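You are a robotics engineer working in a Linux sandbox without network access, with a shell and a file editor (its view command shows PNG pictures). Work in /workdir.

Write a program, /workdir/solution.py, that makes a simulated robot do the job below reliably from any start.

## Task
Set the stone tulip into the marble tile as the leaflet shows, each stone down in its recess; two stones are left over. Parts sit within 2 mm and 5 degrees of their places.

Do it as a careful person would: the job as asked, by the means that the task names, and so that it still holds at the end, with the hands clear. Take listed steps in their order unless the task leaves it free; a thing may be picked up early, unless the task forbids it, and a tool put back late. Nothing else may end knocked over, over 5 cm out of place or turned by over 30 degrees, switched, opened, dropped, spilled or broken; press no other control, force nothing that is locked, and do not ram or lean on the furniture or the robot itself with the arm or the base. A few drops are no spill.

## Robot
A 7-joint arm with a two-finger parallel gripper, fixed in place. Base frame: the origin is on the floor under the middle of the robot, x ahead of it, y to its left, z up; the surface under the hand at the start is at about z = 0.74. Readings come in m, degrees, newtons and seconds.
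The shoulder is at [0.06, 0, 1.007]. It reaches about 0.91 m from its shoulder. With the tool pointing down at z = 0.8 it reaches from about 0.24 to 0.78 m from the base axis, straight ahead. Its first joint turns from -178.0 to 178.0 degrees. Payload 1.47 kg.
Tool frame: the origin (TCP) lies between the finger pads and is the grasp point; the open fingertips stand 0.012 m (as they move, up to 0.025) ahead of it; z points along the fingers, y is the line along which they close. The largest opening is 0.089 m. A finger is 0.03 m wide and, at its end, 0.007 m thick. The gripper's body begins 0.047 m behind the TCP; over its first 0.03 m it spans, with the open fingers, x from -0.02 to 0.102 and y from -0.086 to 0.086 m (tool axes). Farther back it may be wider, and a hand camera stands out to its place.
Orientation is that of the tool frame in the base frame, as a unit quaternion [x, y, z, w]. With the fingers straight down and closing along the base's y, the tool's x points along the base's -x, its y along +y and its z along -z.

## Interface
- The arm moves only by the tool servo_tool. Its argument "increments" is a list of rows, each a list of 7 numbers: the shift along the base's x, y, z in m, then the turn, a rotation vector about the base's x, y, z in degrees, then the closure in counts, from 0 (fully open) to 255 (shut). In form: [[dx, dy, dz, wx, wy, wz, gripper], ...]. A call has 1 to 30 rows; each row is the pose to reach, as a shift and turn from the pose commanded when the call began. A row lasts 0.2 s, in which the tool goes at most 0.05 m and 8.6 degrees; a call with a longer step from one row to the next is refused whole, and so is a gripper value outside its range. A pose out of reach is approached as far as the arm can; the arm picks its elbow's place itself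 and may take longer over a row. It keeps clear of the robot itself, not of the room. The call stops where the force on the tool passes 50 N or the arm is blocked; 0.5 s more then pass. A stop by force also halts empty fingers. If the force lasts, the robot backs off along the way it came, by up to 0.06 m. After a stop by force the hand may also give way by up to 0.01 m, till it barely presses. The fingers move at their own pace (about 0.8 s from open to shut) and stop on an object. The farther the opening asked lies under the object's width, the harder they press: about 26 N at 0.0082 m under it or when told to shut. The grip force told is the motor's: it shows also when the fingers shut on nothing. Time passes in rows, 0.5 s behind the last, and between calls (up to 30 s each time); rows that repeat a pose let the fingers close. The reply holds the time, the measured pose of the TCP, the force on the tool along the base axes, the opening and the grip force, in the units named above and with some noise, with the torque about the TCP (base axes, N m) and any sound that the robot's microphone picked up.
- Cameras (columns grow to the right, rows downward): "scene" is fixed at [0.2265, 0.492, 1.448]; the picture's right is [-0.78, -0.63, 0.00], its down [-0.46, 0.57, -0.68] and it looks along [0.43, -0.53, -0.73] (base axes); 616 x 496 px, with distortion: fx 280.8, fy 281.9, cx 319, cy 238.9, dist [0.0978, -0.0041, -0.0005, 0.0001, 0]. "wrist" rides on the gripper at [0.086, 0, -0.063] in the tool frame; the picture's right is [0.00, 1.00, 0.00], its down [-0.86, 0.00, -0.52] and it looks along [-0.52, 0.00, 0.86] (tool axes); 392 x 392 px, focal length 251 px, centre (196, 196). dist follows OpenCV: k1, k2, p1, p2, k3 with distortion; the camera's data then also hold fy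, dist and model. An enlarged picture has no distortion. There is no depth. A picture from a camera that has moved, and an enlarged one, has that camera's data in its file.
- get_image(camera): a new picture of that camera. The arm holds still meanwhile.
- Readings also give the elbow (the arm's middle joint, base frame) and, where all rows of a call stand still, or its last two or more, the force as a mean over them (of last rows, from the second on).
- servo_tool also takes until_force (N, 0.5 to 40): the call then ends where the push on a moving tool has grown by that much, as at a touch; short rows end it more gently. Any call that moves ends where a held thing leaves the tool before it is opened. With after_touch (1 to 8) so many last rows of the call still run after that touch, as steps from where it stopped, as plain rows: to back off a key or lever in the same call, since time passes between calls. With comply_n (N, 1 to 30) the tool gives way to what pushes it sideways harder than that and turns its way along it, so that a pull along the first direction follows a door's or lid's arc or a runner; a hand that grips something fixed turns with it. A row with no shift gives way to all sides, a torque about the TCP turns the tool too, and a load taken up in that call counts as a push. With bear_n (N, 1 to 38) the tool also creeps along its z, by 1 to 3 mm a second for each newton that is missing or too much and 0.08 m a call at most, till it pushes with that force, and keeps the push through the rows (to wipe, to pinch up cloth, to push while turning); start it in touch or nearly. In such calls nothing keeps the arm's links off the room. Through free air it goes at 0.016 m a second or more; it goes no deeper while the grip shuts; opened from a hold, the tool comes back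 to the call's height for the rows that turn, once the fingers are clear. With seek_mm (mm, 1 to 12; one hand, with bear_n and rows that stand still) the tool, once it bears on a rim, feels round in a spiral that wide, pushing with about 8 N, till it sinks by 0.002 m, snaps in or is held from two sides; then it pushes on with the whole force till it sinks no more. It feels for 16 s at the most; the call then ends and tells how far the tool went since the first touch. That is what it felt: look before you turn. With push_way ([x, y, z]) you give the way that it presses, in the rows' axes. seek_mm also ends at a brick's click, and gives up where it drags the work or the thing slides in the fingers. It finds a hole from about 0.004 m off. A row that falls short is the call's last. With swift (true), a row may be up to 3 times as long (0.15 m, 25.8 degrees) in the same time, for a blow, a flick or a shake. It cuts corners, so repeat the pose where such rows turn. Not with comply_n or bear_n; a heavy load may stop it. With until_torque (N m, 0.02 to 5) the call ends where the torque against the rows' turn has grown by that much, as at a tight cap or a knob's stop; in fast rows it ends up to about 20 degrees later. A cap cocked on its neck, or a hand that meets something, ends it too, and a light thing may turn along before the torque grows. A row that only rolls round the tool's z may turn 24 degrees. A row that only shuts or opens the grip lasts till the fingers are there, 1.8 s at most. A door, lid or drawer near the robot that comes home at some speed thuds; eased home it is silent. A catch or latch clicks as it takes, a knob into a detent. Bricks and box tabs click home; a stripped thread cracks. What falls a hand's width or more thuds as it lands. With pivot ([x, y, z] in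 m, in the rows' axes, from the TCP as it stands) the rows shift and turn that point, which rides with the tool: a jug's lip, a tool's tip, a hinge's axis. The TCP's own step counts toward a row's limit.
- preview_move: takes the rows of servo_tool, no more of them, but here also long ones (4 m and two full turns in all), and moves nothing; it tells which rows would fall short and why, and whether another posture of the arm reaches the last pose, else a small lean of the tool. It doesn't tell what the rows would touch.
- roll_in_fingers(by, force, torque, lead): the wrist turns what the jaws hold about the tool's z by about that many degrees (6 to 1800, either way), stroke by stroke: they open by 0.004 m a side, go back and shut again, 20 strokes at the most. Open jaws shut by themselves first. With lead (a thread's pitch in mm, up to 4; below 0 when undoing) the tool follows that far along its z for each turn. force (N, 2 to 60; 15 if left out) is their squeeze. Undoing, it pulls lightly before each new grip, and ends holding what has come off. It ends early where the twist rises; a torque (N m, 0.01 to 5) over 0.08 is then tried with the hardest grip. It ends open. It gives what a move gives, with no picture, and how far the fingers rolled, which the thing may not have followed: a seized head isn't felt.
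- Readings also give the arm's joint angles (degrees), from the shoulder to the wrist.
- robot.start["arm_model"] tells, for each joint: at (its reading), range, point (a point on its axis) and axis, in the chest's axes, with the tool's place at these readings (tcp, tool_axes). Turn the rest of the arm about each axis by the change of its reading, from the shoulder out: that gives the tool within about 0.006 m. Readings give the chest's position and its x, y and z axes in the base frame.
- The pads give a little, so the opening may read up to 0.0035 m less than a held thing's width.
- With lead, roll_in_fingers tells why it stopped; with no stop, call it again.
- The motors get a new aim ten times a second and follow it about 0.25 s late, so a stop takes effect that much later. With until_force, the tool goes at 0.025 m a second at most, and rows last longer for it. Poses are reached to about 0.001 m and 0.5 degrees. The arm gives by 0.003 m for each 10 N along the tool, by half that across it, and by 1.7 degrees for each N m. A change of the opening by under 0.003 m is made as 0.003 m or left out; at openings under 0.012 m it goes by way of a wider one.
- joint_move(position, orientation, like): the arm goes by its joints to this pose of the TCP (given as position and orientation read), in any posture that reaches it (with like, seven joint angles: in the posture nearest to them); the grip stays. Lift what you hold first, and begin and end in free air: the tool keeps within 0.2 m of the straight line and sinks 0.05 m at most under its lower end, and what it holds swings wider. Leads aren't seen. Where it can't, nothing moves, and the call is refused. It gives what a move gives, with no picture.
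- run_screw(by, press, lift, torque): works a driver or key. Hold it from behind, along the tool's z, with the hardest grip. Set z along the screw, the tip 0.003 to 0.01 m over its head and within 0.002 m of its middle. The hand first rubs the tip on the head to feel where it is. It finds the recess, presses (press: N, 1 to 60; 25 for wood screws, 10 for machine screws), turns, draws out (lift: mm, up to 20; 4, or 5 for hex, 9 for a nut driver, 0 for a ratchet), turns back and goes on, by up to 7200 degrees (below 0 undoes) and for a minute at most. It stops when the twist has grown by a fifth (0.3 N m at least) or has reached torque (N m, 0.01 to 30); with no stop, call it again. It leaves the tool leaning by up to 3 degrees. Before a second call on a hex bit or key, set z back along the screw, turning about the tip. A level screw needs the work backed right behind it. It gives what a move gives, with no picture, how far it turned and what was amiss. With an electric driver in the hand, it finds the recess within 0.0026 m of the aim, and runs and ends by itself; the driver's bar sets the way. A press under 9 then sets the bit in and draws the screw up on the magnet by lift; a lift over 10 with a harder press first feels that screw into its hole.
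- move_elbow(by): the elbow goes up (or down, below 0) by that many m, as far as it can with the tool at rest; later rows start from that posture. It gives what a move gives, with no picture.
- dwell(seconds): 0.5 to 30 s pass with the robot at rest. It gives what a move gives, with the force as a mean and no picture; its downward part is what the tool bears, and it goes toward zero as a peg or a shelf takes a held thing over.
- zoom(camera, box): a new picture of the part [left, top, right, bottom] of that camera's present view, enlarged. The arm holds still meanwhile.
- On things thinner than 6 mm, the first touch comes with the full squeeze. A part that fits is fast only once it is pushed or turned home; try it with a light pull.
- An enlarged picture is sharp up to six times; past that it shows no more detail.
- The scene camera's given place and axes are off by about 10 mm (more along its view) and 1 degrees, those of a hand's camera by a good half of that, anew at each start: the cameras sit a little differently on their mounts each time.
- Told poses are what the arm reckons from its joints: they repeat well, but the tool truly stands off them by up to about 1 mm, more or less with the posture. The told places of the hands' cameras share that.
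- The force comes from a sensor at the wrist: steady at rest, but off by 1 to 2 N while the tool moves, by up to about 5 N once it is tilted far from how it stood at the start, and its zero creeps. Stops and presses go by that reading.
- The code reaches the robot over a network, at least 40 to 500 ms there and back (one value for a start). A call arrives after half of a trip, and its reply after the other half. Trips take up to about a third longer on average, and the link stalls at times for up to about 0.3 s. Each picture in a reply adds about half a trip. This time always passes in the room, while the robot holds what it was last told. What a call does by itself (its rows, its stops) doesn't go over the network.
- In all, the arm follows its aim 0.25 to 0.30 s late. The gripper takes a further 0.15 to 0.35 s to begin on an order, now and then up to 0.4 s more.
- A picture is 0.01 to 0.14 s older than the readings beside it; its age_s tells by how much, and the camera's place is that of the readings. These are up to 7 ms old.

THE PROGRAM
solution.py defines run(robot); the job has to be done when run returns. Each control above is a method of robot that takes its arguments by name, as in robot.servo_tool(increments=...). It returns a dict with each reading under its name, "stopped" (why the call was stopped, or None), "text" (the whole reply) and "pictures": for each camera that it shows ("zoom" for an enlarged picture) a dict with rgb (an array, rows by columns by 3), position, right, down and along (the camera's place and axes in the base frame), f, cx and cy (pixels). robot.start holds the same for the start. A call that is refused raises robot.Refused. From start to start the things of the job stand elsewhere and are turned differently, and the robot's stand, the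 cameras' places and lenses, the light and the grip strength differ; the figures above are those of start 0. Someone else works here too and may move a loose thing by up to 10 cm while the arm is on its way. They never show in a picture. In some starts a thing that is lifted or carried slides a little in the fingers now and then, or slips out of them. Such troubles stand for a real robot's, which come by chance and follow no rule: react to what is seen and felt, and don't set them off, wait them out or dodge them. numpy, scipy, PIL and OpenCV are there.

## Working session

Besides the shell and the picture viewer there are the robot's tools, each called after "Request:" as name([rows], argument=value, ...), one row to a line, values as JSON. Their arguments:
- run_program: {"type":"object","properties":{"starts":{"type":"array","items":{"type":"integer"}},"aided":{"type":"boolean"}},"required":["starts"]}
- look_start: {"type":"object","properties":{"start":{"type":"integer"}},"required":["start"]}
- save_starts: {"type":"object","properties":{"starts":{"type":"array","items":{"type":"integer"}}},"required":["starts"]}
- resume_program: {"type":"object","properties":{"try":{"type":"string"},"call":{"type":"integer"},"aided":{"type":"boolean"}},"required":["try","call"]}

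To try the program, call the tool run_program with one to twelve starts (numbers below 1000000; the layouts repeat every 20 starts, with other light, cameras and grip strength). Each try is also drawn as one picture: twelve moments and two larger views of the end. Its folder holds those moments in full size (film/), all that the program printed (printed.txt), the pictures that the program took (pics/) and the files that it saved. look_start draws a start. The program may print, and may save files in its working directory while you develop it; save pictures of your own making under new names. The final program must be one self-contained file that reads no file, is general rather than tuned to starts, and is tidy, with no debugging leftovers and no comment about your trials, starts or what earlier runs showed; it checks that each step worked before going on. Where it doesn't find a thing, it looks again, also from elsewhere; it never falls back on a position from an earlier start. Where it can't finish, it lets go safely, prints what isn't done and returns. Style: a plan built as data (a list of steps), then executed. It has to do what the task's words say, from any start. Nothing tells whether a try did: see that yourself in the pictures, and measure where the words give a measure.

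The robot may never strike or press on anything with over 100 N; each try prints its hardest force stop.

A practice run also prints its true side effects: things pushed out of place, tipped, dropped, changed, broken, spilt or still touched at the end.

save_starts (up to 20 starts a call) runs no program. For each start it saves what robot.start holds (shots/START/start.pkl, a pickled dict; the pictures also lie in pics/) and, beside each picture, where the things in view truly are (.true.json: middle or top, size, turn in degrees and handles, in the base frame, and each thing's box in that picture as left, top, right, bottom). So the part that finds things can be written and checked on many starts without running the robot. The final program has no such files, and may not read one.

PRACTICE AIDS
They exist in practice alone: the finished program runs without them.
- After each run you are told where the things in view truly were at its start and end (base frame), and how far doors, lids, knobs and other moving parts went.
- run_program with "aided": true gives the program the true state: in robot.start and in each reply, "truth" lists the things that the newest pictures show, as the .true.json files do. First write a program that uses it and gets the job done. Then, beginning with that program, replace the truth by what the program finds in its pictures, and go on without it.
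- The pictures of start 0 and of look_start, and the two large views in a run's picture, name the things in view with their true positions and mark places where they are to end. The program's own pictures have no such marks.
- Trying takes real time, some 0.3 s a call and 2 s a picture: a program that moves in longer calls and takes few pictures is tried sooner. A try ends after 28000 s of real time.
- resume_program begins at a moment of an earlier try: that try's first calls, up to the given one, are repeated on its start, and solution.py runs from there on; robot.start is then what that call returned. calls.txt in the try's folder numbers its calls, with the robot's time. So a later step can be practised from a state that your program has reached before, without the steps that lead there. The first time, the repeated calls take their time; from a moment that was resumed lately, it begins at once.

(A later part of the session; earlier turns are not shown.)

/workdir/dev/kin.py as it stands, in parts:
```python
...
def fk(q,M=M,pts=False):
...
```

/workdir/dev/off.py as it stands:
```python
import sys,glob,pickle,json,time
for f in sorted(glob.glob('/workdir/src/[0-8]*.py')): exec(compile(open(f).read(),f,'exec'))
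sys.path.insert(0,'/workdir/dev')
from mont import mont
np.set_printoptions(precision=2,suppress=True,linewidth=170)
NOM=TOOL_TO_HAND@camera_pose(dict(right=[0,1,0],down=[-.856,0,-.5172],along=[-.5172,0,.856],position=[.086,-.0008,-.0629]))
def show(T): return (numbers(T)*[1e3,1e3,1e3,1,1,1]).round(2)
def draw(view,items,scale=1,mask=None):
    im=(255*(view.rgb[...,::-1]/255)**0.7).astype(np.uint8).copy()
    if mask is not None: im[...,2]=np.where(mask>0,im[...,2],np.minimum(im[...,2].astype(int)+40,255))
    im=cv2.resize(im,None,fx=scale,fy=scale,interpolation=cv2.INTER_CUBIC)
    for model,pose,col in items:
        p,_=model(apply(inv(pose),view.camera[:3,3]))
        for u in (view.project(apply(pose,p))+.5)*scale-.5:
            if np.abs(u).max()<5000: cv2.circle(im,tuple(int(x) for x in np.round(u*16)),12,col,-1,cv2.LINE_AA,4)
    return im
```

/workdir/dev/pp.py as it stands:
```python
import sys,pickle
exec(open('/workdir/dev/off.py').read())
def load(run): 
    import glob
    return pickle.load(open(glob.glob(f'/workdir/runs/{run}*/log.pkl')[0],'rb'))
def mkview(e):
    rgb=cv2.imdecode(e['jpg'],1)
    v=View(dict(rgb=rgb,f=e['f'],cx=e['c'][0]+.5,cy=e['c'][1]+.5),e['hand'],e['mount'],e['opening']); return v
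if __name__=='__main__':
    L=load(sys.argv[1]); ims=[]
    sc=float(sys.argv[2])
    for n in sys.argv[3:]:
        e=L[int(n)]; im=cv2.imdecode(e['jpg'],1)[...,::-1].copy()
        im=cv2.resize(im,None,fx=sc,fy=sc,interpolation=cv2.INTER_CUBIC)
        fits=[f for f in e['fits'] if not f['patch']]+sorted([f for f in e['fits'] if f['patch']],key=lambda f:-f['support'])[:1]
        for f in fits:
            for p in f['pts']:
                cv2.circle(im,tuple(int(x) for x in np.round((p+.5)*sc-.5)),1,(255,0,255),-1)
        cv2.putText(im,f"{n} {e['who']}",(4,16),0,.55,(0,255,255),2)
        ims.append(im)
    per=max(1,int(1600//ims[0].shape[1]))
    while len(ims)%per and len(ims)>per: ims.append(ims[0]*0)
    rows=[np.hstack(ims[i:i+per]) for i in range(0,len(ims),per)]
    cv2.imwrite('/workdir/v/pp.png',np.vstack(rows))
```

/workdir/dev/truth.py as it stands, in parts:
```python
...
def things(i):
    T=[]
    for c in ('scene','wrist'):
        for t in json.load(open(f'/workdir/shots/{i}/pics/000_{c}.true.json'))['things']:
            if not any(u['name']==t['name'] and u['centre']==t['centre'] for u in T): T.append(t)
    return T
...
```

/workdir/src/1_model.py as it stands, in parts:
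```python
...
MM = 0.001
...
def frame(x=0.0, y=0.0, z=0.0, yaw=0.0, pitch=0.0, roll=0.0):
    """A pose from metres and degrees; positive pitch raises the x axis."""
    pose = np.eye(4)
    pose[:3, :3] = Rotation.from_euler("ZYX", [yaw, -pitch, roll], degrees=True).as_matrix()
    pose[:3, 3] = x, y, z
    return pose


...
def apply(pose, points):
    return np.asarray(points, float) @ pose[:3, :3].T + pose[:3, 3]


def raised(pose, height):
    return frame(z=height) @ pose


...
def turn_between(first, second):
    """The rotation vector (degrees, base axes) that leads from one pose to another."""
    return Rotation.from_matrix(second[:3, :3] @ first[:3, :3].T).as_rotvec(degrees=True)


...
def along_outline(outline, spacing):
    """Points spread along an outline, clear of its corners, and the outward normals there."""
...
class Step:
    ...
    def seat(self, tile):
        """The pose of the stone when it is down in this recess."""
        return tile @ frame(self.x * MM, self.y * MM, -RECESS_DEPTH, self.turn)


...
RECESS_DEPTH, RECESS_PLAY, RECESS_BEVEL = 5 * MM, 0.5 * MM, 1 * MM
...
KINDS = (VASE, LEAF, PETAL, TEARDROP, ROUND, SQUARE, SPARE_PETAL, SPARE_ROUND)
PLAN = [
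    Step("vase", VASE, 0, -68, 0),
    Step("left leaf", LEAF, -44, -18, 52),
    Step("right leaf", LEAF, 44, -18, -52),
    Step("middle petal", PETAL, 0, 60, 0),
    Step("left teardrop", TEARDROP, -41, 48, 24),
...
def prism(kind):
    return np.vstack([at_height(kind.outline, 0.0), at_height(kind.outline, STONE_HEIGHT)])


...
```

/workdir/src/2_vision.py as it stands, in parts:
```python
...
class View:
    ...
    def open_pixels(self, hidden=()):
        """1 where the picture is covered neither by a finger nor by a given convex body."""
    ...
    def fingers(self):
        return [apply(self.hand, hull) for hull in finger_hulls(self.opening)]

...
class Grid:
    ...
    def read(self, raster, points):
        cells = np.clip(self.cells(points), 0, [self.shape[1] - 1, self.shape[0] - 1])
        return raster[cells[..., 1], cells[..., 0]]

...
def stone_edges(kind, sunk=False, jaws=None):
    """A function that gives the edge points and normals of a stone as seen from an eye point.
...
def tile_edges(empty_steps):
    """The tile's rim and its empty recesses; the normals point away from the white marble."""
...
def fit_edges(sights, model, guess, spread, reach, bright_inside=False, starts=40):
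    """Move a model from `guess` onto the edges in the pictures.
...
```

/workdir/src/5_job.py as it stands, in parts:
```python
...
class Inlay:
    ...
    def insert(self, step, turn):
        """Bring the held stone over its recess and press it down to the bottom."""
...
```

View /workdir/v/pp.png

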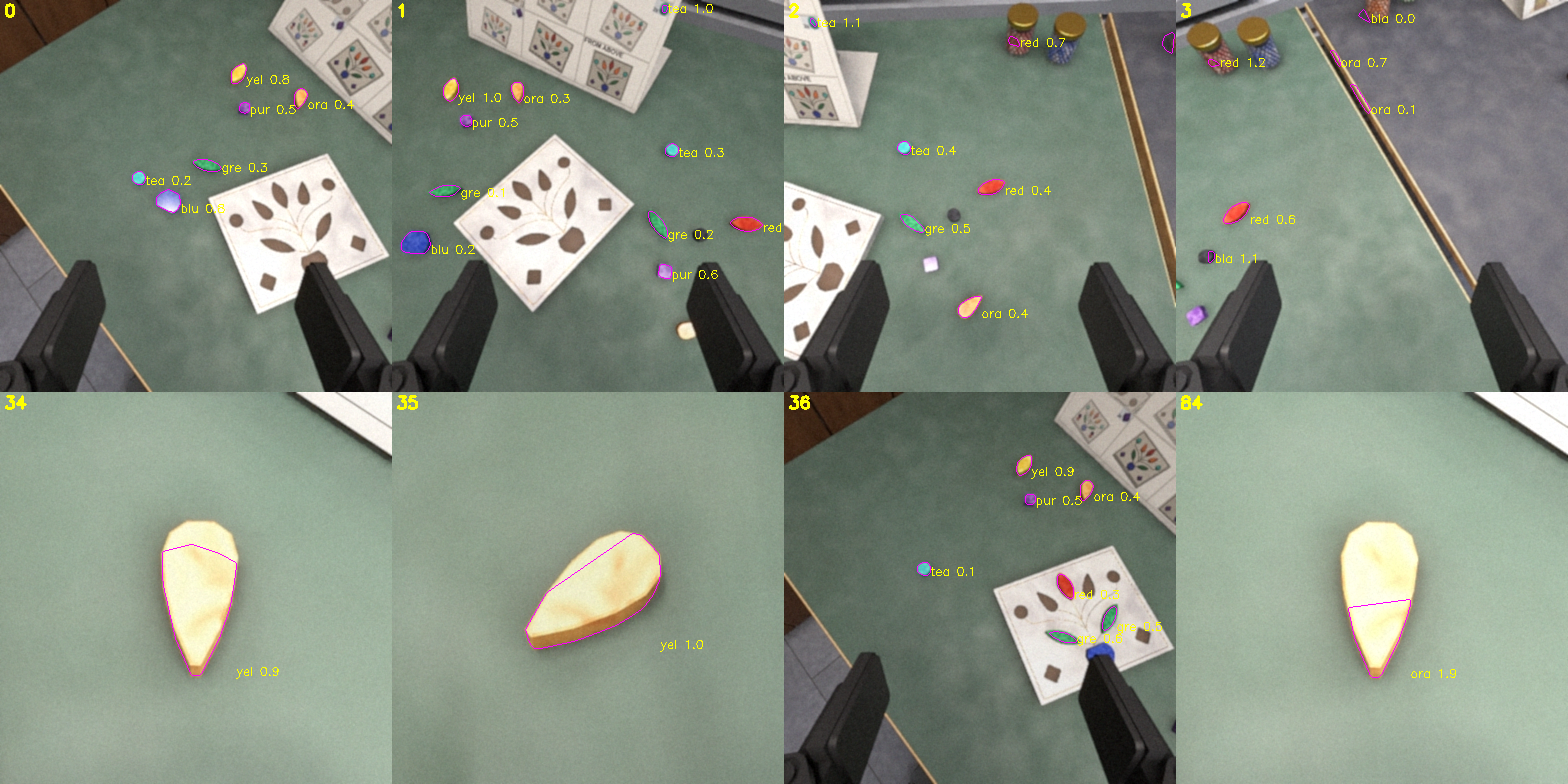

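```bash
cd /workdir; sed -n '/STEP vase/,/STEP left leaf/p' runs/007_start2/printed.txt | grep -v "chart\|unwind" | sed 's/  */ /g' | cut -c1-140 | head -24; echo; sed -n '/STEP left square/,$p' runs/007_start2/printed.txt | grep -v "chart\|unwind\|recover" | sed 's/  */ /g; s/stopped in row//; s/the force on the tool changed by as much as was ask//' | cut -c1-130 | sed -n 6,40p; python dev/pp.py 007_start2 1 12 13 14 20 113 114 115 116
```

```text
[ 51.3] STEP vase
[ 59.6] pic10 patch blue vase [ 512.04 563.29 740.84 -103.56 0.02 -0. ] sup 0.94 False
[ 66.0] pic11 take d [-0.66 0.16 0.13 -0.03 -0.01 -0.04] sup 0.89 
[ 74.3] pic12 take/fit_held d [-0.07 0.23 -0.02 0.16 0. 0.01] sup 0.89 held [ -2.75 0.07 -31.24 -179.94 3.95 -0.22]
[ 74.3] took w 0.0359 of 0.0360 grip [ -0.29 0. 31.16 180. 4. 0. ] cost 4.0 r 0.722 q [30.8, 75.1, 52.8, 46.2, -52.0, 71.9, -9.5]
[ 81.1] pic13 insert/fit_tile d [-0.11 -0.23 -0.26 0.03 0.03 0.01] sup 0.87 
[ 81.1] pic14 insert/fit_held d [ 0.01 0. -0.03 -0.11 -0.01 0. ] sup 0.94 held [ -2.77 0.07 -31.26 179.95 3.95 -0.22]
[ 84.9] stop stopped in row 7: the held thing left the tool; the commanded pose is err [ 0.1 0.4 17.2] F [-0.3, 0.2, 2.6] w 0.0251 
Setback: the blue vase stone slipped out of the jaws.
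[ 111.9] pic19 recover/fit_tile d [-0.52 0.07 0.18 -1.36 -0.02 0. ] sup 0.87 
[ 111.9] STEP vase
[ 113.8] pic20 patch blue vase [450.28 284.34 759.03 138.56 -0.02 0.01] sup 0.55 False
[ 113.8] pic20 patch blue vase [ 447.27 283.52 751.97 -102.05 -2.86 -1.1 ] sup 0.92 True
[ 113.8] FETCH r 0.480
Setback: the blue vase stone can't be reached.
[ 141.3] pic27 recover/fit_tile d [-1.39 1.34 0.07 -1.35 -0.03 0.01] sup 0.87 
[ 141.3] STEP vase
Setback: no blue vase stone was found.
[ 168.4] pic34 recover/fit_tile d [-2.27 -0.69 0.01 -1.3 -0.04 0. ] sup 0.87 
[ 168.4] STEP vase
[ 170.6] pic35 patch blue vase [ 450.87 286.01 759.14 -101.11 -0.03 -0.14] sup 0.57 False
[ 170.6] pic35 patch blue vase [ 447.96 284. 753.56 -101.33 -0.41 0.14] sup 0.88 True
[ 176.3] pic36 take d [-0.31 -0.03 0.01 0.08 0.04 -0.01] sup 0.78 
[ 184.5] pic37 take/fit_held d [ 0.07 0.07 0.03 0.06 0.06 -0.01] sup 0.76 held [ -0.22 -0.03 -29.8 -179.91 -0.24 0.22]

[ 735.0] stop  12:  err [0.3 0.1 4.6] F [0.0, 0.6, 0.7] w 0.0219 
[ 743.3] pic109 patch purple square [526.78 467.5 740.24 21.58 0.02 0.06] sup 0.78 False
[ 747.8] pic110 take d [-0.03 -0.52 0.28 0.07 -0.03 -0.01] sup 0.90 
[ 755.9] pic111 take/fit_held d [-0.54 0.2 0.03 0.29 -0.01 0.01] sup 0.80 held [ -0.44 0.05 -30.85 -0.08 0.22 0.12]
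[ 755.9] took w 0.0219 of 0.0220 grip [ 0. 0. 30.8 0. -0. 0. ] cost 0.0 r 0.661 q [14.6, 64.1, 51.3, 71.1, -49.5, 67.3, 45.8]
[ 760.7] pic112 insert/fit_tile d [ 0.05 -0.65 -0.32 -0.07 -0.01 0.05] sup 0.83 
[ 760.7] pic113 insert/fit_held d [ 0.02 -0.01 0.03 0.01 -0.02 0. ] sup 0.90 held [ -0.42 0.04 -30.82 -0.07 0.21 0.12]
[ 766.3] stop  15:  err [ 0. 0.1 12.6] F [0.0, 0.3, -0.3] w 0.0219 
[ 767.8] pic114 insert/fit_tile d [-0.48 1.6 0.68 0.07 -0.01 -0.01] sup 0.88 
[ 767.8] pic115 insert/fit_held d [ 0.02 0.01 0.03 -0.01 -0.01 0. ] sup 0.87 held [ -0.41 0.05 -30.79 -0.08 0.19 0.12]
[ 773.3] stop  15:  err [-0.4 -0.2 12.5] F [-0.2, 0.4, -0.2] w 0.0219 
[ 782.0] SEEK  10: it sank and bears again, or is held from two sides; the commanded pose is now the measured one [0.4671, 0.3629,
[ 786.2] pic116 is_down d [ 0.95 -2.5 0. 1.15 0. 0.01] sup 0.76 
Setback: the left square is not down in its recess.
[ 812.5] STEP left square
[ 815.4] pic122 patch purple square [556.99 80.01 740.79 -15.69 0.01 -0.01] sup 0.85 False
[ 819.9] pic123 take d [-0.35 -0.22 -0.28 -0.06 0.04 0.01] sup 0.86 
[ 828.2] pic124 take/fit_held d [-0.1 -0.03 -0.01 -0.01 0. 0. ] sup 0.91 held [ -0.31 -0. -31.2 -0.02 0.05 -0. ]
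[ 828.2] took w 0.0219 of 0.0220 grip [ 0. 0. 30.8 0. -0. 0. ] cost 0.0 r 0.504 q [-9.6, 25.2, 18.9, 120.7, -13.6, 36.1, 34.5]
[ 835.2] pic125 insert/fit_tile d [-0.17 -0.63 -0.7 -0.01 0.08 0.07] sup 0.85 
[ 835.2] pic126 insert/fit_held d [ 1.73 -0.1 -0.09 0.47 0.01 -0.01] sup 0.75 held [ 1.41 -0.1 -31.29 0.45 0.06 -0.01]
[ 839.1] stop  6: e err [ 0.9 0.1 25.1] F [-0.2, 0.2, 0.7] w 0.0219 
[ 840.4] pic127 insert/fit_tile d [-0.48 1.74 0.77 0.06 -0.04 -0.03] sup 0.87 
[ 840.4] pic128 insert/fit_held d [-0.05 -0.14 -0.06 -0.39 0.03 -0. ] sup 0.77 held [ 1.36 -0.24 -31.35 0.06 0.09 -0.01]
[ 844.0] stop  6: e err [ 0.4 -0.3 23.6] F [-0.4, 0.2, 1.1] w 0.0219 
[ 861.2] SEEK chest axes: [[1.0, 0.0, 0.0001], [0.0, 1.0, 0.0001], [-0.0001, -0.0001, 1.0]] [0.4677, 0.363, 0.7995]
[ 862.5] stop SHORT err [-0.7 -2.9 -4.6] F [0.2, 0.3, -0.3] w 0.0219 [12.0, 30.7, 32.4, 110.0, -22.5, 45.8, 22.3]
[ 863.8] pic129 insert/fit_tile d [ 0.24 -0.24 0.45 0.02 -0.01 0.01] sup 0.86 
[ 863.8] pic130 insert/fit_held d [-0.11 0.12 -0.08 0.46 0.02 -0.01] sup 0.78 held [ 1.25 -0.12 -31.43 0.52 0.11 -0.02]
[ 867.6] stop  7: e err [-0.4 0.5 23.9] F [-0.3, -0.1, 1.2] w 0.0219 
[ 884.8] SEEK chest axes: [[1.0, 0.0, 0.0001], [0.0, 1.0, 0.0], [-0.0001, 0.0, 1.0]] [0.4663, 0.3631, 0.7995]
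[ 886.1] stop SHORT err [-1.4 -1.9 -4.5] F [0.3, 0.3, -0.6] w 0.0219 [13.1, 30.4, 31.2, 110.0, -21.5, 45.7, 22.3]
Setback: the left square does not go into its recess.
[ 895.5] stop  12:  err [0.2 0.5 6.1] F [0.2, 0.2, -0.1] w 0.0219 
[ 928.3] STEP left square
```

View /workdir/v/pp.png

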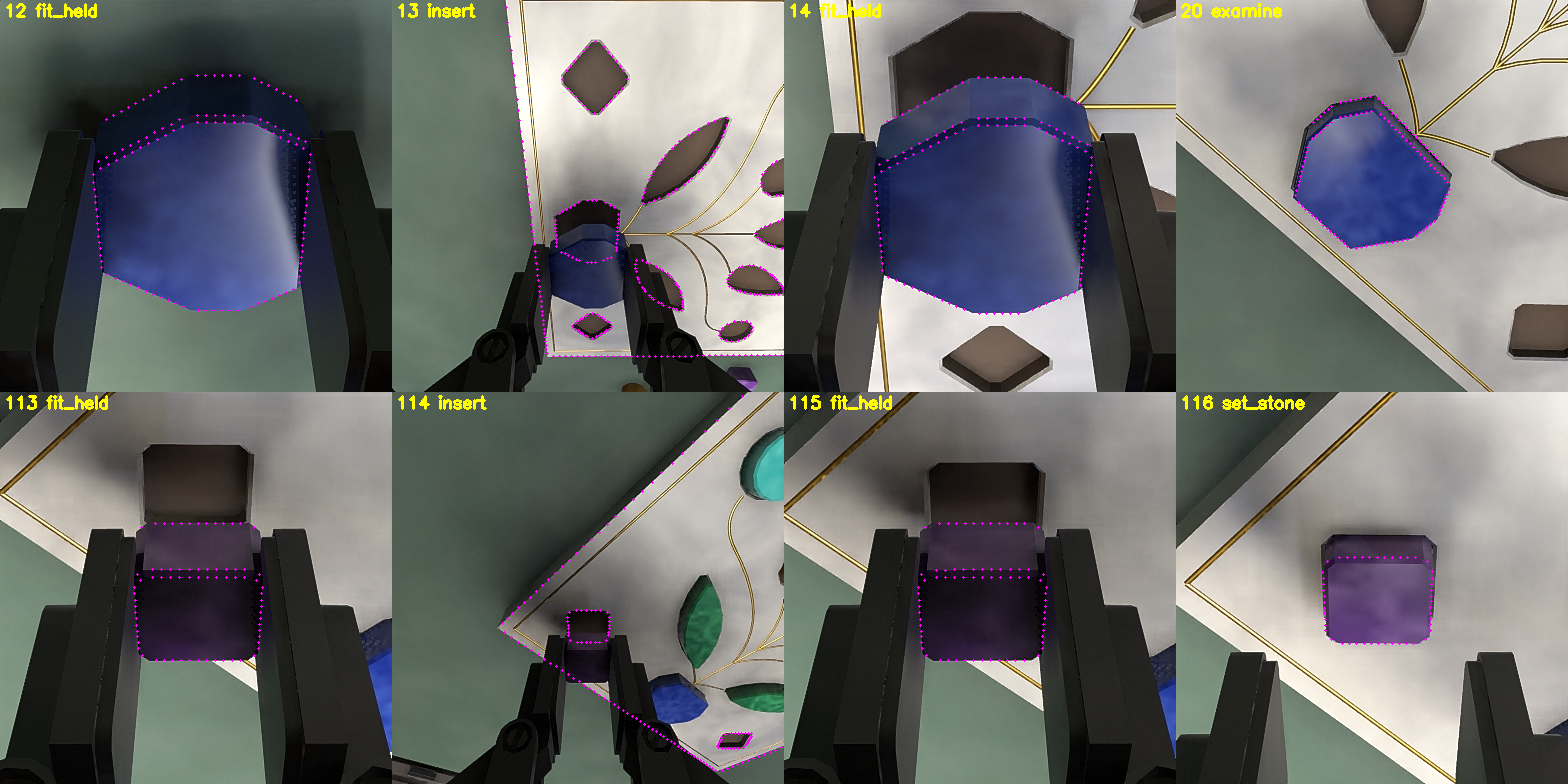

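```bash
cd /workdir; cat > dev/held6.py <<'EOF'
import sys
exec(open('/workdir/dev/pp.py').read().split("if __name__")[0])
K={k.name:k for k in KINDS}
for run in sys.argv[1:]:
    L=load(run); first=None
    for n,e in enumerate(L):
        if e['who']!='fit_held': continue
        v=mkview(e); k=K[e['kind']]
        isfirst=L[n-1]['who']=='take'
        if isfirst: base=inv(v.hand)@e['fits'][0]['pose']
        model=stone_edges(k,jaws=base[1,:3])
        # spread in hand-aligned axes
        f=fit_edges([(v,v.open_pixels())],model,v.hand@base,(2,2,2,3,4,4),5*MM,starts=80)
        h=inv(v.hand)@f.pose
        d=np.r_[(h[:3,3]-base[:3,3])*1e3, turn_between(base,h)]
        if np.abs(d[:3]).max()>.6 or np.abs(d[3:]).max()>2: print(run[4:],n,k.name[:9],'first' if isfirst else '     ',d.round(1),'sup %.2f -> %.2f'%(e['fits'][0]['support'],f.support))
EOF
python dev/held6.py 007_start1/ 007_start2 007_start5 007_start11 007_start12 007_start18 2>&1 | head -60; sed -i "s#glob.glob(f'/workdir/runs/{run}\*/log.pkl')\[0\]#(glob.glob(f'/workdir/runs/{run}/log.pkl') or glob.glob(f'/workdir/runs/{run}*/log.pkl'))[0]#" dev/pp.py
```

```text
Traceback (most recent call last):
  File "/workdir/dev/held6.py", line 5, in <module>
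    L=load(run); first=None
  File "<string>", line 5, in load
IndexError: list index out of range
```

```bash
cd /workdir; python dev/held6.py 007_start1 007_start2 007_start5 007_start11 007_start12 007_start18 2>&1 | head -50
```

```text
start1 18 green lea first [-0.9  0.  -0.9  0.3  0.5 -0. ] sup 0.78 -> 0.81
start1 20 green lea       [-0.6  0.  -0.8  0.1 -0.1 -0.1] sup 0.79 -> 0.85
start1 30 red petal first [-0.7 -0.  -0.6 -0.2  0.4 -0. ] sup 0.87 -> 0.90
start1 176 orange te       [-0.4  0.  -0.8  0.2 -0.4 -0.1] sup 0.73 -> 0.80
start1 180 orange te first [-0.7 -0.  -0.7 -0.2  1.  -0.1] sup 0.80 -> 0.83
start2 43 green lea first [-0.7  0.  -0.7  0.1  0.2 -0.1] sup 0.80 -> 0.84
start2 45 green lea       [-0.7  0.  -0.9  0.1 -0.1 -0.1] sup 0.87 -> 0.90
start2 126 purple sq       [ 0.1  0.1 -1.9  0.2 -0.1 -0.1] sup 0.75 -> 0.93
start2 128 purple sq       [ 0.2  0.1 -1.7  0.3 -0.1 -0.1] sup 0.77 -> 0.95
start2 130 purple sq       [ 0.1  0.  -1.7 -0.  -0.1  0. ] sup 0.78 -> 0.93
start2 156 purple sq first [-1.2 -0.2 -1.9  0.3 -1.6 -0.2] sup 0.52 -> 0.69
start5 20 green lea       [-0.6  0.1 -0.6  0.3  0.2  0. ] sup 0.93 -> 0.94
start5 62 orange te       [-0.6  0.1 -0.7  0.2 -0.1  0. ] sup 0.84 -> 0.88
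start5 109 teal roun       [ 0.2  0.1 -1.9  0.3 -0.2  0.3] sup 0.73 -> 0.90
start11 41 orange te first [-0.8 -0.  -0.7 -0.   0.9 -0. ] sup 0.84 -> 0.87
start11 43 orange te       [-0.6 -0.  -0.6  0.1  0.6  0. ] sup 0.86 -> 0.88
start11 54 orange te first [-0.8 -0.2 -0.7 -0.9  1.  -0.1] sup 0.86 -> 0.90
start12 26 green lea first [-0.8  0.  -0.9 -0.1  0.3 -0.1] sup 0.78 -> 0.84
start12 28 green lea       [-1.1 -0.1 -1.1 -0.6  0.7 -0. ] sup 0.88 -> 0.92
start12 30 green lea       [-1.3 -0.2 -1.1 -0.9  1.8  0. ] sup 0.84 -> 0.91
start12 36 green lea first [-0.6  0.1 -0.7  0.1  0.4 -0.1] sup 0.82 -> 0.84
start12 38 green lea       [-0.4 -0.1 -0.7 -0.4  0.3  3.1] sup 0.89 -> 0.91
start12 62 orange te first [-1.  -0.1 -1.  -0.9  1.1 -0.1] sup 0.85 -> 0.90
start12 64 orange te       [-1.  -0.2 -0.9 -1.   0.9 -0.1] sup 0.86 -> 0.89
start18 18 green lea first [-0.9 -0.1 -0.9 -0.9  0.8 -0. ] sup 0.82 -> 0.86
start18 20 green lea       [-0.7 -0.1 -1.  -1.   0.2  0.1] sup 0.85 -> 0.91
start18 22 green lea       [-1.1 -0.2 -0.7 -1.1  4.1 -0.1] sup 0.66 -> 0.92
start18 28 green lea first [-0.8 -0.1 -0.9 -0.5  0.  -0.2] sup 0.79 -> 0.86
start18 30 green lea       [-1.  -0.1 -1.  -0.8  0.3 -0.2] sup 0.86 -> 0.93
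start18 36 red petal first [-0.6  0.  -0.6 -0.1  0.4 -0. ] sup 0.86 -> 0.89
start18 42 orange te first [-1.2 -0.1 -1.2 -0.9  1.1 -0.1] sup 0.83 -> 0.90
start18 44 orange te       [-1.1 -0.2 -1.1 -0.9  0.7 -0.2] sup 0.77 -> 0.83
start18 67 orange te first [-0.8 -0.1 -0.8 -0.4  0.2 -0. ] sup 0.77 -> 0.83
start18 69 orange te       [-0.8 -0.1 -0.9 -0.5  0.  -0.1] sup 0.80 -> 0.85
start18 73 teal roun first [-0.5  0.  -0.6 -0.  -0.3 -0.1] sup 0.90 -> 0.95
start18 75 teal roun       [-0.7  0.  -0.8  0.1 -0.2  0.2] sup 0.82 -> 0.89
```

```bash
cd /workdir; cat > dev/ins.py <<'EOF'
import sys
exec(open('/workdir/dev/pp.py').read().split("if __name__")[0])
K={k.name:k for k in KINDS}
allr=[]
for run in sys.argv[1:]:
    L=load(run); T0=[e for e in L if e['who']=='examine'][0]['tile']
    for n,e in enumerate(L):
        if e['who']!='insert' or n+1>=len(L) or L[n+1]['who']!='fit_held': continue
        v=mkview(e); z=mkview(L[n+1]); k=K[e['kind']]
        empty=[s for s in PLAN if s.name not in e['filled']]
        hp=(v.hand@e['held'])[:2,3]
        st=min(empty,key=lambda s:norm(s.seat(T0)[:2,3]-hp))
        body=[apply(v.hand@e['held'],prism(k))]
        m=v.open_pixels(v.fingers()+body)
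        def off(T): return (v.hand[:3,:3].T@(st.seat(T)[:3,3]-st.seat(T0)[:3,3]))*1e3
        a=e['fits'][0]['pose']
        b=fit_edges([(v,m)],tile_edges(empty),T0,(2,2,.05,.6,.02,.02),4*MM,True)
        mz=z.open_pixels(z.fingers()+body)
        pts,nm=along_outline(k.outline,1.2*MM); pts=pts+RECESS_PLAY*nm; up=np.array([0,0,1.])
        def rec(eye):
            hid=(np.sum((eye-pts)*(up-nm),axis=1)<0)[:,None]
            return pts+RECESS_BEVEL*np.where(hid,nm,-up),-nm
        c=fit_edges([(z,mz)],rec,raised(st.seat(b.pose),RECESS_DEPTH),(1,1,.02,.2,.02,.02),2*MM,True)
        oc=(v.hand[:3,:3].T@(raised(c.pose,-RECESS_DEPTH)[:3,3]-st.seat(T0)[:3,3]))*1e3
        allr.append(np.r_[off(a),off(b.pose)[:2],oc[:2]])
        if run==sys.argv[1]: print(n,st.name[:12].ljust(12),off(a).round(1),off(b.pose)[:2].round(1),'%.2f'%b.support,oc[:2].round(1),'%.2f'%c.support)
A=np.array(allr); print('mean',A.mean(0),'\nstd',A.std(0),'\nb-c',(A[:,3:5]-A[:,5:7]).mean(0),(A[:,3:5]-A[:,5:7]).std(0),'a-c',(A[:,0:2]-A[:,5:7]).mean(0),(A[:,0:2]-A[:,5:7]).std(0))
EOF
python dev/ins.py 007_start2 007_start1 007_start5 007_start11 007_start12 007_start18 006 2>&1 | head -50
```

```text
13 vase         [ 0.   0.2 -0.3] [0.2 0.3] 0.86 [0.5 0.1] 0.81
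38 vase         [ 0.1 -0.  -0.5] [0.4 0. ] 0.81 [ 0.5 -0.1] 0.76
44 left leaf    [ 0.1  0.1 -0.5] [0.4 0.1] 0.79 [-0.   0.1] 0.82
52 right leaf   [-0.2 -0.  -0.5] [-0.  0.] 0.80 [-0.2 -0. ] 0.79
60 middle petal [ 0.2  0.1 -0.3] [0.3 0.1] 0.81 [0.  0.1] 0.82
75 left teardro [ 0.1 -0.  -0.2] [ 0.2 -0. ] 0.84 [ 0.7 -0.4] 0.82
81 right teardr [ 0.1  0.2 -0.3] [0.2 0.3] 0.84 [ 0.6 -0.3] 0.75
87 left round   [0.5 0.2 0.2] [0.5 0.2] 0.91 [0.3 0.1] 0.78
89 left round   [ 0.5  0.2 -0. ] [0.5 0.2] 0.92 [0.4 0.2] 0.76
104 right round  [ 0.3 -0.1 -0.2] [ 0.4 -0.1] 0.89 [0.4 0. ] 0.80
112 left square  [-0.2  0.3 -0.4] [ 0.1 -0. ] 0.81 [ 0.1 -0.5] 0.77
114 left square  [ 1.1 -0.5  0.7] [ 0.5 -0.1] 0.83 [ 0.4 -0.7] 0.85
125 left square  [-2.4 -1.1 -0.9] [-1.8 -1.3] 0.80 [-1.7 -0.8] 0.77
127 left square  [-1.  -1.9  0.9] [-1.7 -1.5] 0.85 [-1.9 -2.1] 0.69
129 left square  [-1.4 -1.9  0.4] [-1.7 -1.7] 0.85 [-1.7 -2.3] 0.71
141 left square  [-2.2 -1.1 -0.6] [-1.7 -1.4] 0.82 [-1.7 -0.8] 0.76
143 left square  [-1.4 -1.9  0.6] [-1.9 -1.6] 0.85 [-2.  -2.2] 0.71
145 left square  [-1.6 -1.7  0.3] [-1.9 -1.5] 0.85 [-1.9 -2.2] 0.72
167 left square  [-1.4 -2.1  0.5] [-1.7 -2.1] 0.87 [-1.9 -2.3] 0.80
169 left square  [-1.5 -1.8  0.6] [-1.9 -1.6] 0.89 [-2. -2.] 0.87
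175 right square [-0.7 -2.4 -0.3] [-0.3 -2.4] 0.89 [-0.7 -3.1] 0.76
177 right square [-1.4 -2.8 -0.7] [-0.7 -2.8] 0.85 [-1.  -1.9] 0.85
mean [-0.07 -0.28 -0.25  0.06 -0.27  0.04 -0.45] 
std [0.64 0.66 0.36 0.67 0.64 0.75 0.72] 
b-c [0.03 0.18] [0.31 0.37] a-c [-0.11  0.16] [0.39 0.35]
```

```bash
cd /workdir; cat dev/kin.py | head -50; python dev/pp.py 007_start5 1 72 73 22 23 $(python - <<'EOF'
exec(open('/workdir/dev/pp.py').read().split("if __name__")[0])
L=load('007_start5'); print([i for i,e in enumerate(L) if e['who']=='examine' and 186<e['t']<196][0], 1,2,3)
EOF
)
```

```text
import numpy as np, pickle
from scipy.spatial.transform import Rotation as Rot
from scipy.optimize import least_squares
d=pickle.load(open('/workdir/shots/0/start.pkl','rb'))
M=d['arm_model']; chest=np.array(d['chest position'])
def fk(q,M=M,pts=False):
    R=np.eye(3); t=np.zeros(3); P=[]
    for a,p,at,qi in zip(M['axis'],M['point'],M['at'],q):
        a=np.array(a)/np.linalg.norm(a); p=np.array(p)
        P.append(R@p+t+chest)
        r=Rot.from_rotvec(a*np.radians(qi-at)).as_matrix()
        t=R@(p-r@p)+t; R=R@r
    out=(R@M['tcp']+t+chest, R@np.array(M['tool_axes']).T)
    return (*out,np.array(P)) if pts else out
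if __name__=='__main__':
    np.set_printoptions(precision=4,suppress=True)
    print(fk([110.6, -15.3, -78.4, 120.9, -39.1, 46.0, -126.4]))
    print(fk([0]*7,pts=True))
    print(fk([0,0,0,90,0,90,0],pts=True))
    print(fk([0,30,0,90,0,60,30],pts=True))
    for i in range(0,20,3):
        e=pickle.load(open(f'/workdir/shots/{i}/start.pkl','rb'))
        print(i,fk(e['arm_model']['at'])[0],e['position'],e['arm_model']['at'],e['arm_model']['range'][1],e['arm_model']['point'][0])
    for tilt in (0,5,10,15,20,25,30,35,40,45,50,55):
        best=0
        for q4 in (150,155,160,163,166):
            def f(x):
                p,R=fk([0,x[0],0,q4,0,x[1],0])
                return [p[2]-0.765,(np.degrees(np.arctan2(R[0,2],-R[2,2]))-tilt)/100]
            s=least_squares(f,[70,90]); 
            print(tilt,q4,s.x.round(0),(fk([0,s.x[0],0,q4,0,s.x[1],0])[0][0]-0.06).round(3),end=' | ')
        print()
```

View /workdir/v/pp.png

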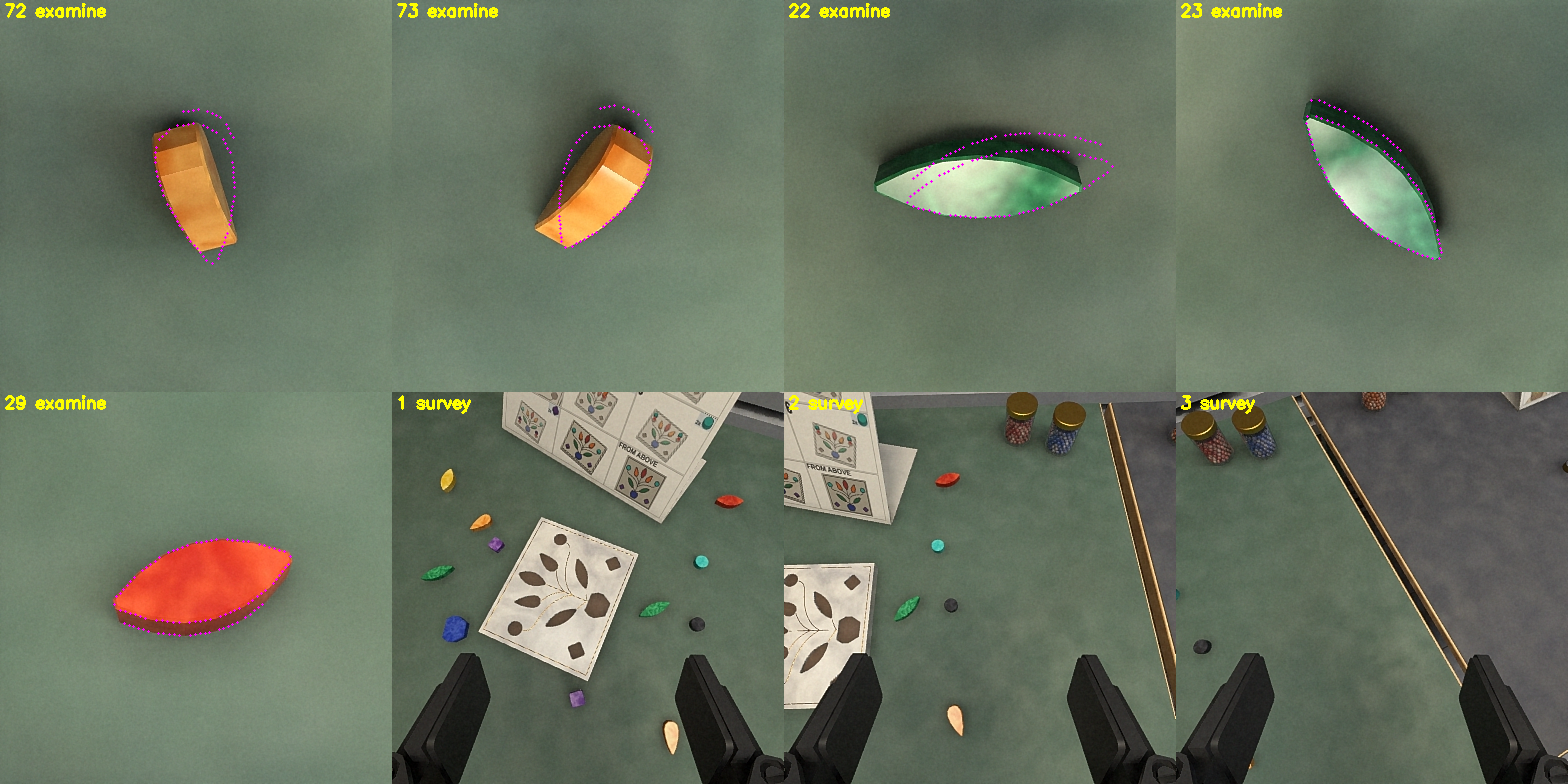

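```bash
cd /workdir; cat > dev/leaf.py <<'EOF'
exec(open('/workdir/dev/pp.py').read().split("if __name__")[0])
sys.path.insert(0,'dev'); from kin import fk
import json
def truth(s):
    out={}
    for f in glob.glob(f'/workdir/shots/{s%20}/pics/*.true.json'):
        d=json.load(open(f)); d=d if isinstance(d,list) else d.get('things',d)
        for t in d: out[(t['name'],tuple(t.get('middle',t.get('top'))))]=t
    return list(out.values())
if __name__=='__main__':
  print([t for t in truth(5) if t['name']=='leaflet'])
  for s in range(20):
    T=truth(s); lf=[t for t in T if t['name']=='leaflet']
    if not lf: print(s,'none'); continue
    lf=lf[0]; P=frame(*lf['middle'][:2],0,lf['turn'] if 'turn' in lf else lf['turn_deg'])
    loc=[(t['name'][:3],(apply(inv(P),t['middle'])[:2]*1e3).round()) for t in T if 'stone' in t['name']]
    hw,hd=lf['size'][0]/2*1e3,lf['size'][1]/2*1e3
    dist=lambda p: np.hypot(max(abs(p[0])-hw,0),max(abs(p[1])-hd,0))
    print(s,[(n,p.tolist(),int(dist(p))) for n,p in sorted(loc,key=lambda x:dist(x[1]))[:2] if dist(p)<110])
  for r,h,p in ((.45,.33,48),(.55,.33,36),(.55,.30,36),(.58,.3,38),(.5,.3,25),(.45,.3,15),(.62,.25,45),(.42,.28,10),(.52,.2,0),(.6,.35,40)):
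    def f(x):
        P,R=fk([0,x[0],0,x[1],0,x[2],0]); return [P[0]-.06-r,P[2]-.74-h,(np.degrees(np.arctan2(R[0,2],-R[2,2]))-p)/100]
    print(r,h,p,least_squares(f,[10,110,40]).x.round())
  print(pickle.load(open('shots/0/start.pkl','rb'))['arm_model']['range'])
EOF
python dev/leaf.py
```

```text
Traceback (most recent call last):
  File "/workdir/dev/leaf.py", line 11, in <module>
    print([t for t in truth(5) if t['name']=='leaflet'])
                      ~~~~~^^^
  File "/workdir/dev/leaf.py", line 8, in truth
    for t in d: out[(t['name'],tuple(t.get('middle',t.get('top'))))]=t
                               ~~~~~^^^^^^^^^^^^^^^^^^^^^^^^^^^^^^
TypeError: 'NoneType' object is not iterable
```

```bash
cd /workdir; cat dev/truth.py | head -20; grep -h -A0 -o '{[^{]*leaflet[^}]*}' shots/5/pics/*.true.json | head -2; python -c "
import json,glob
d=json.load(open(glob.glob('shots/5/pics/*scene.true.json')[0])); print(type(d), [t for t in (d if isinstance(d,list) else d['things']) if 'leaf' in t['name']][-1])"
```

```text
import json, numpy as np
def things(i):
    T=[]
    for c in ('scene','wrist'):
        for t in json.load(open(f'/workdir/shots/{i}/pics/000_{c}.true.json'))['things']:
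            if not any(u['name']==t['name'] and u['centre']==t['centre'] for u in T): T.append(t)
    return T
if __name__=='__main__':
    for i in range(20):
        T=things(i)
        s=''
        for t in T:
            r=np.hypot(t['centre'][0]-0.06,t['centre'][1])
            s+=f" {t['name'][:3]}:{r:.2f}"+('*' if r>0.72 else ' ')
        S=np.array([t['centre'][:2] for t in T if 'stone' in t['name']])
        D=np.linalg.norm(S[:,None]-S[None],axis=2)+np.eye(len(S))
        print(i,s,'mind %.3f'%D.min(), set(t['tilt'] for t in T))
<class 'dict'> {'name': 'green leaf stone', 'centre': [0.535, 0.489, 0.746], 'size': [0.02, 0.058, 0.013], 'yaw': 46.0, 'tilt': 0, 'foot_top_z': [0.74, 0.753], 'box': [233, 318, 256, 333]}
```

```bash
cd /workdir; cat > dev/leaf.py <<'EOF'
exec(open('/workdir/dev/pp.py').read().split("if __name__")[0])
from kin import fk
from truth import things
print([t for t in things(5) if t['name']=='leaflet'])
for s in range(20):
    T=things(s); lf=[t for t in T if t['name']=='leaflet']
    if not lf: print(s,'none'); continue
    lf=lf[0]; P=frame(*lf['centre'][:2],0,lf['yaw'])
    loc=[(t['name'][:3],(apply(inv(P),t['centre'])[:2]*1e3).round()) for t in T if 'stone' in t['name']]
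    hw,hd=lf['size'][0]/2*1e3,lf['size'][1]/2*1e3
    dist=lambda p: np.hypot(max(abs(p[0])-hw,0),max(abs(p[1])-hd,0))
    print(s,[(n,p.tolist(),int(dist(p))) for n,p in sorted(loc,key=lambda x:dist(x[1]))[:2] if dist(p)<100],end='; ')
print()
for r,h,p in ((.45,.33,48),(.55,.33,36),(.55,.30,36),(.58,.3,38),(.5,.3,25),(.45,.3,15),(.62,.25,45),(.42,.28,10),(.52,.2,0),(.6,.35,40)):
    def f(x):
        P,R=fk([0,x[0],0,x[1],0,x[2],0]); return [P[0]-.06-r,P[2]-.74-h,(np.degrees(np.arctan2(R[0,2],-R[2,2]))-p)/100]
    print(r,h,p,least_squares(f,[10,110,40]).x.round())
print(pickle.load(open('shots/0/start.pkl','rb'))['arm_model']['range'])
EOF
python dev/leaf.py
```

```text
[]
0 none
1 none
2 none
3 none
4 none
5 none
6 none
7 none
8 none
9 none
10 none
11 none
12 none
13 none
14 none
15 none
16 none
17 none
18 none
19 none

0.45 0.33 48 [-34. 153.  13.]
0.55 0.33 36 [-10. 126.  28.]
0.55 0.3 36 [ -8. 129.  23.]
0.58 0.3 38 [ -3. 125.  20.]
0.5 0.3 25 [-13. 128.  40.]
0.45 0.3 15 [-17. 127.  55.]
0.62 0.25 45 [  7. 126.   1.]
0.42 0.28 10 [-19. 130.  59.]
0.52 0.2 0 [ 11. 108.  61.]
0.6 0.35 40 [ -3. 117.  25.]
[[-175.0, 175.0], [-116.0, 118.0], [-175.0, 175.0], [-3.0, 181.0], [-175.0, 175.0], [-95.0, 178.0], [-175.0, 175.0]]
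```

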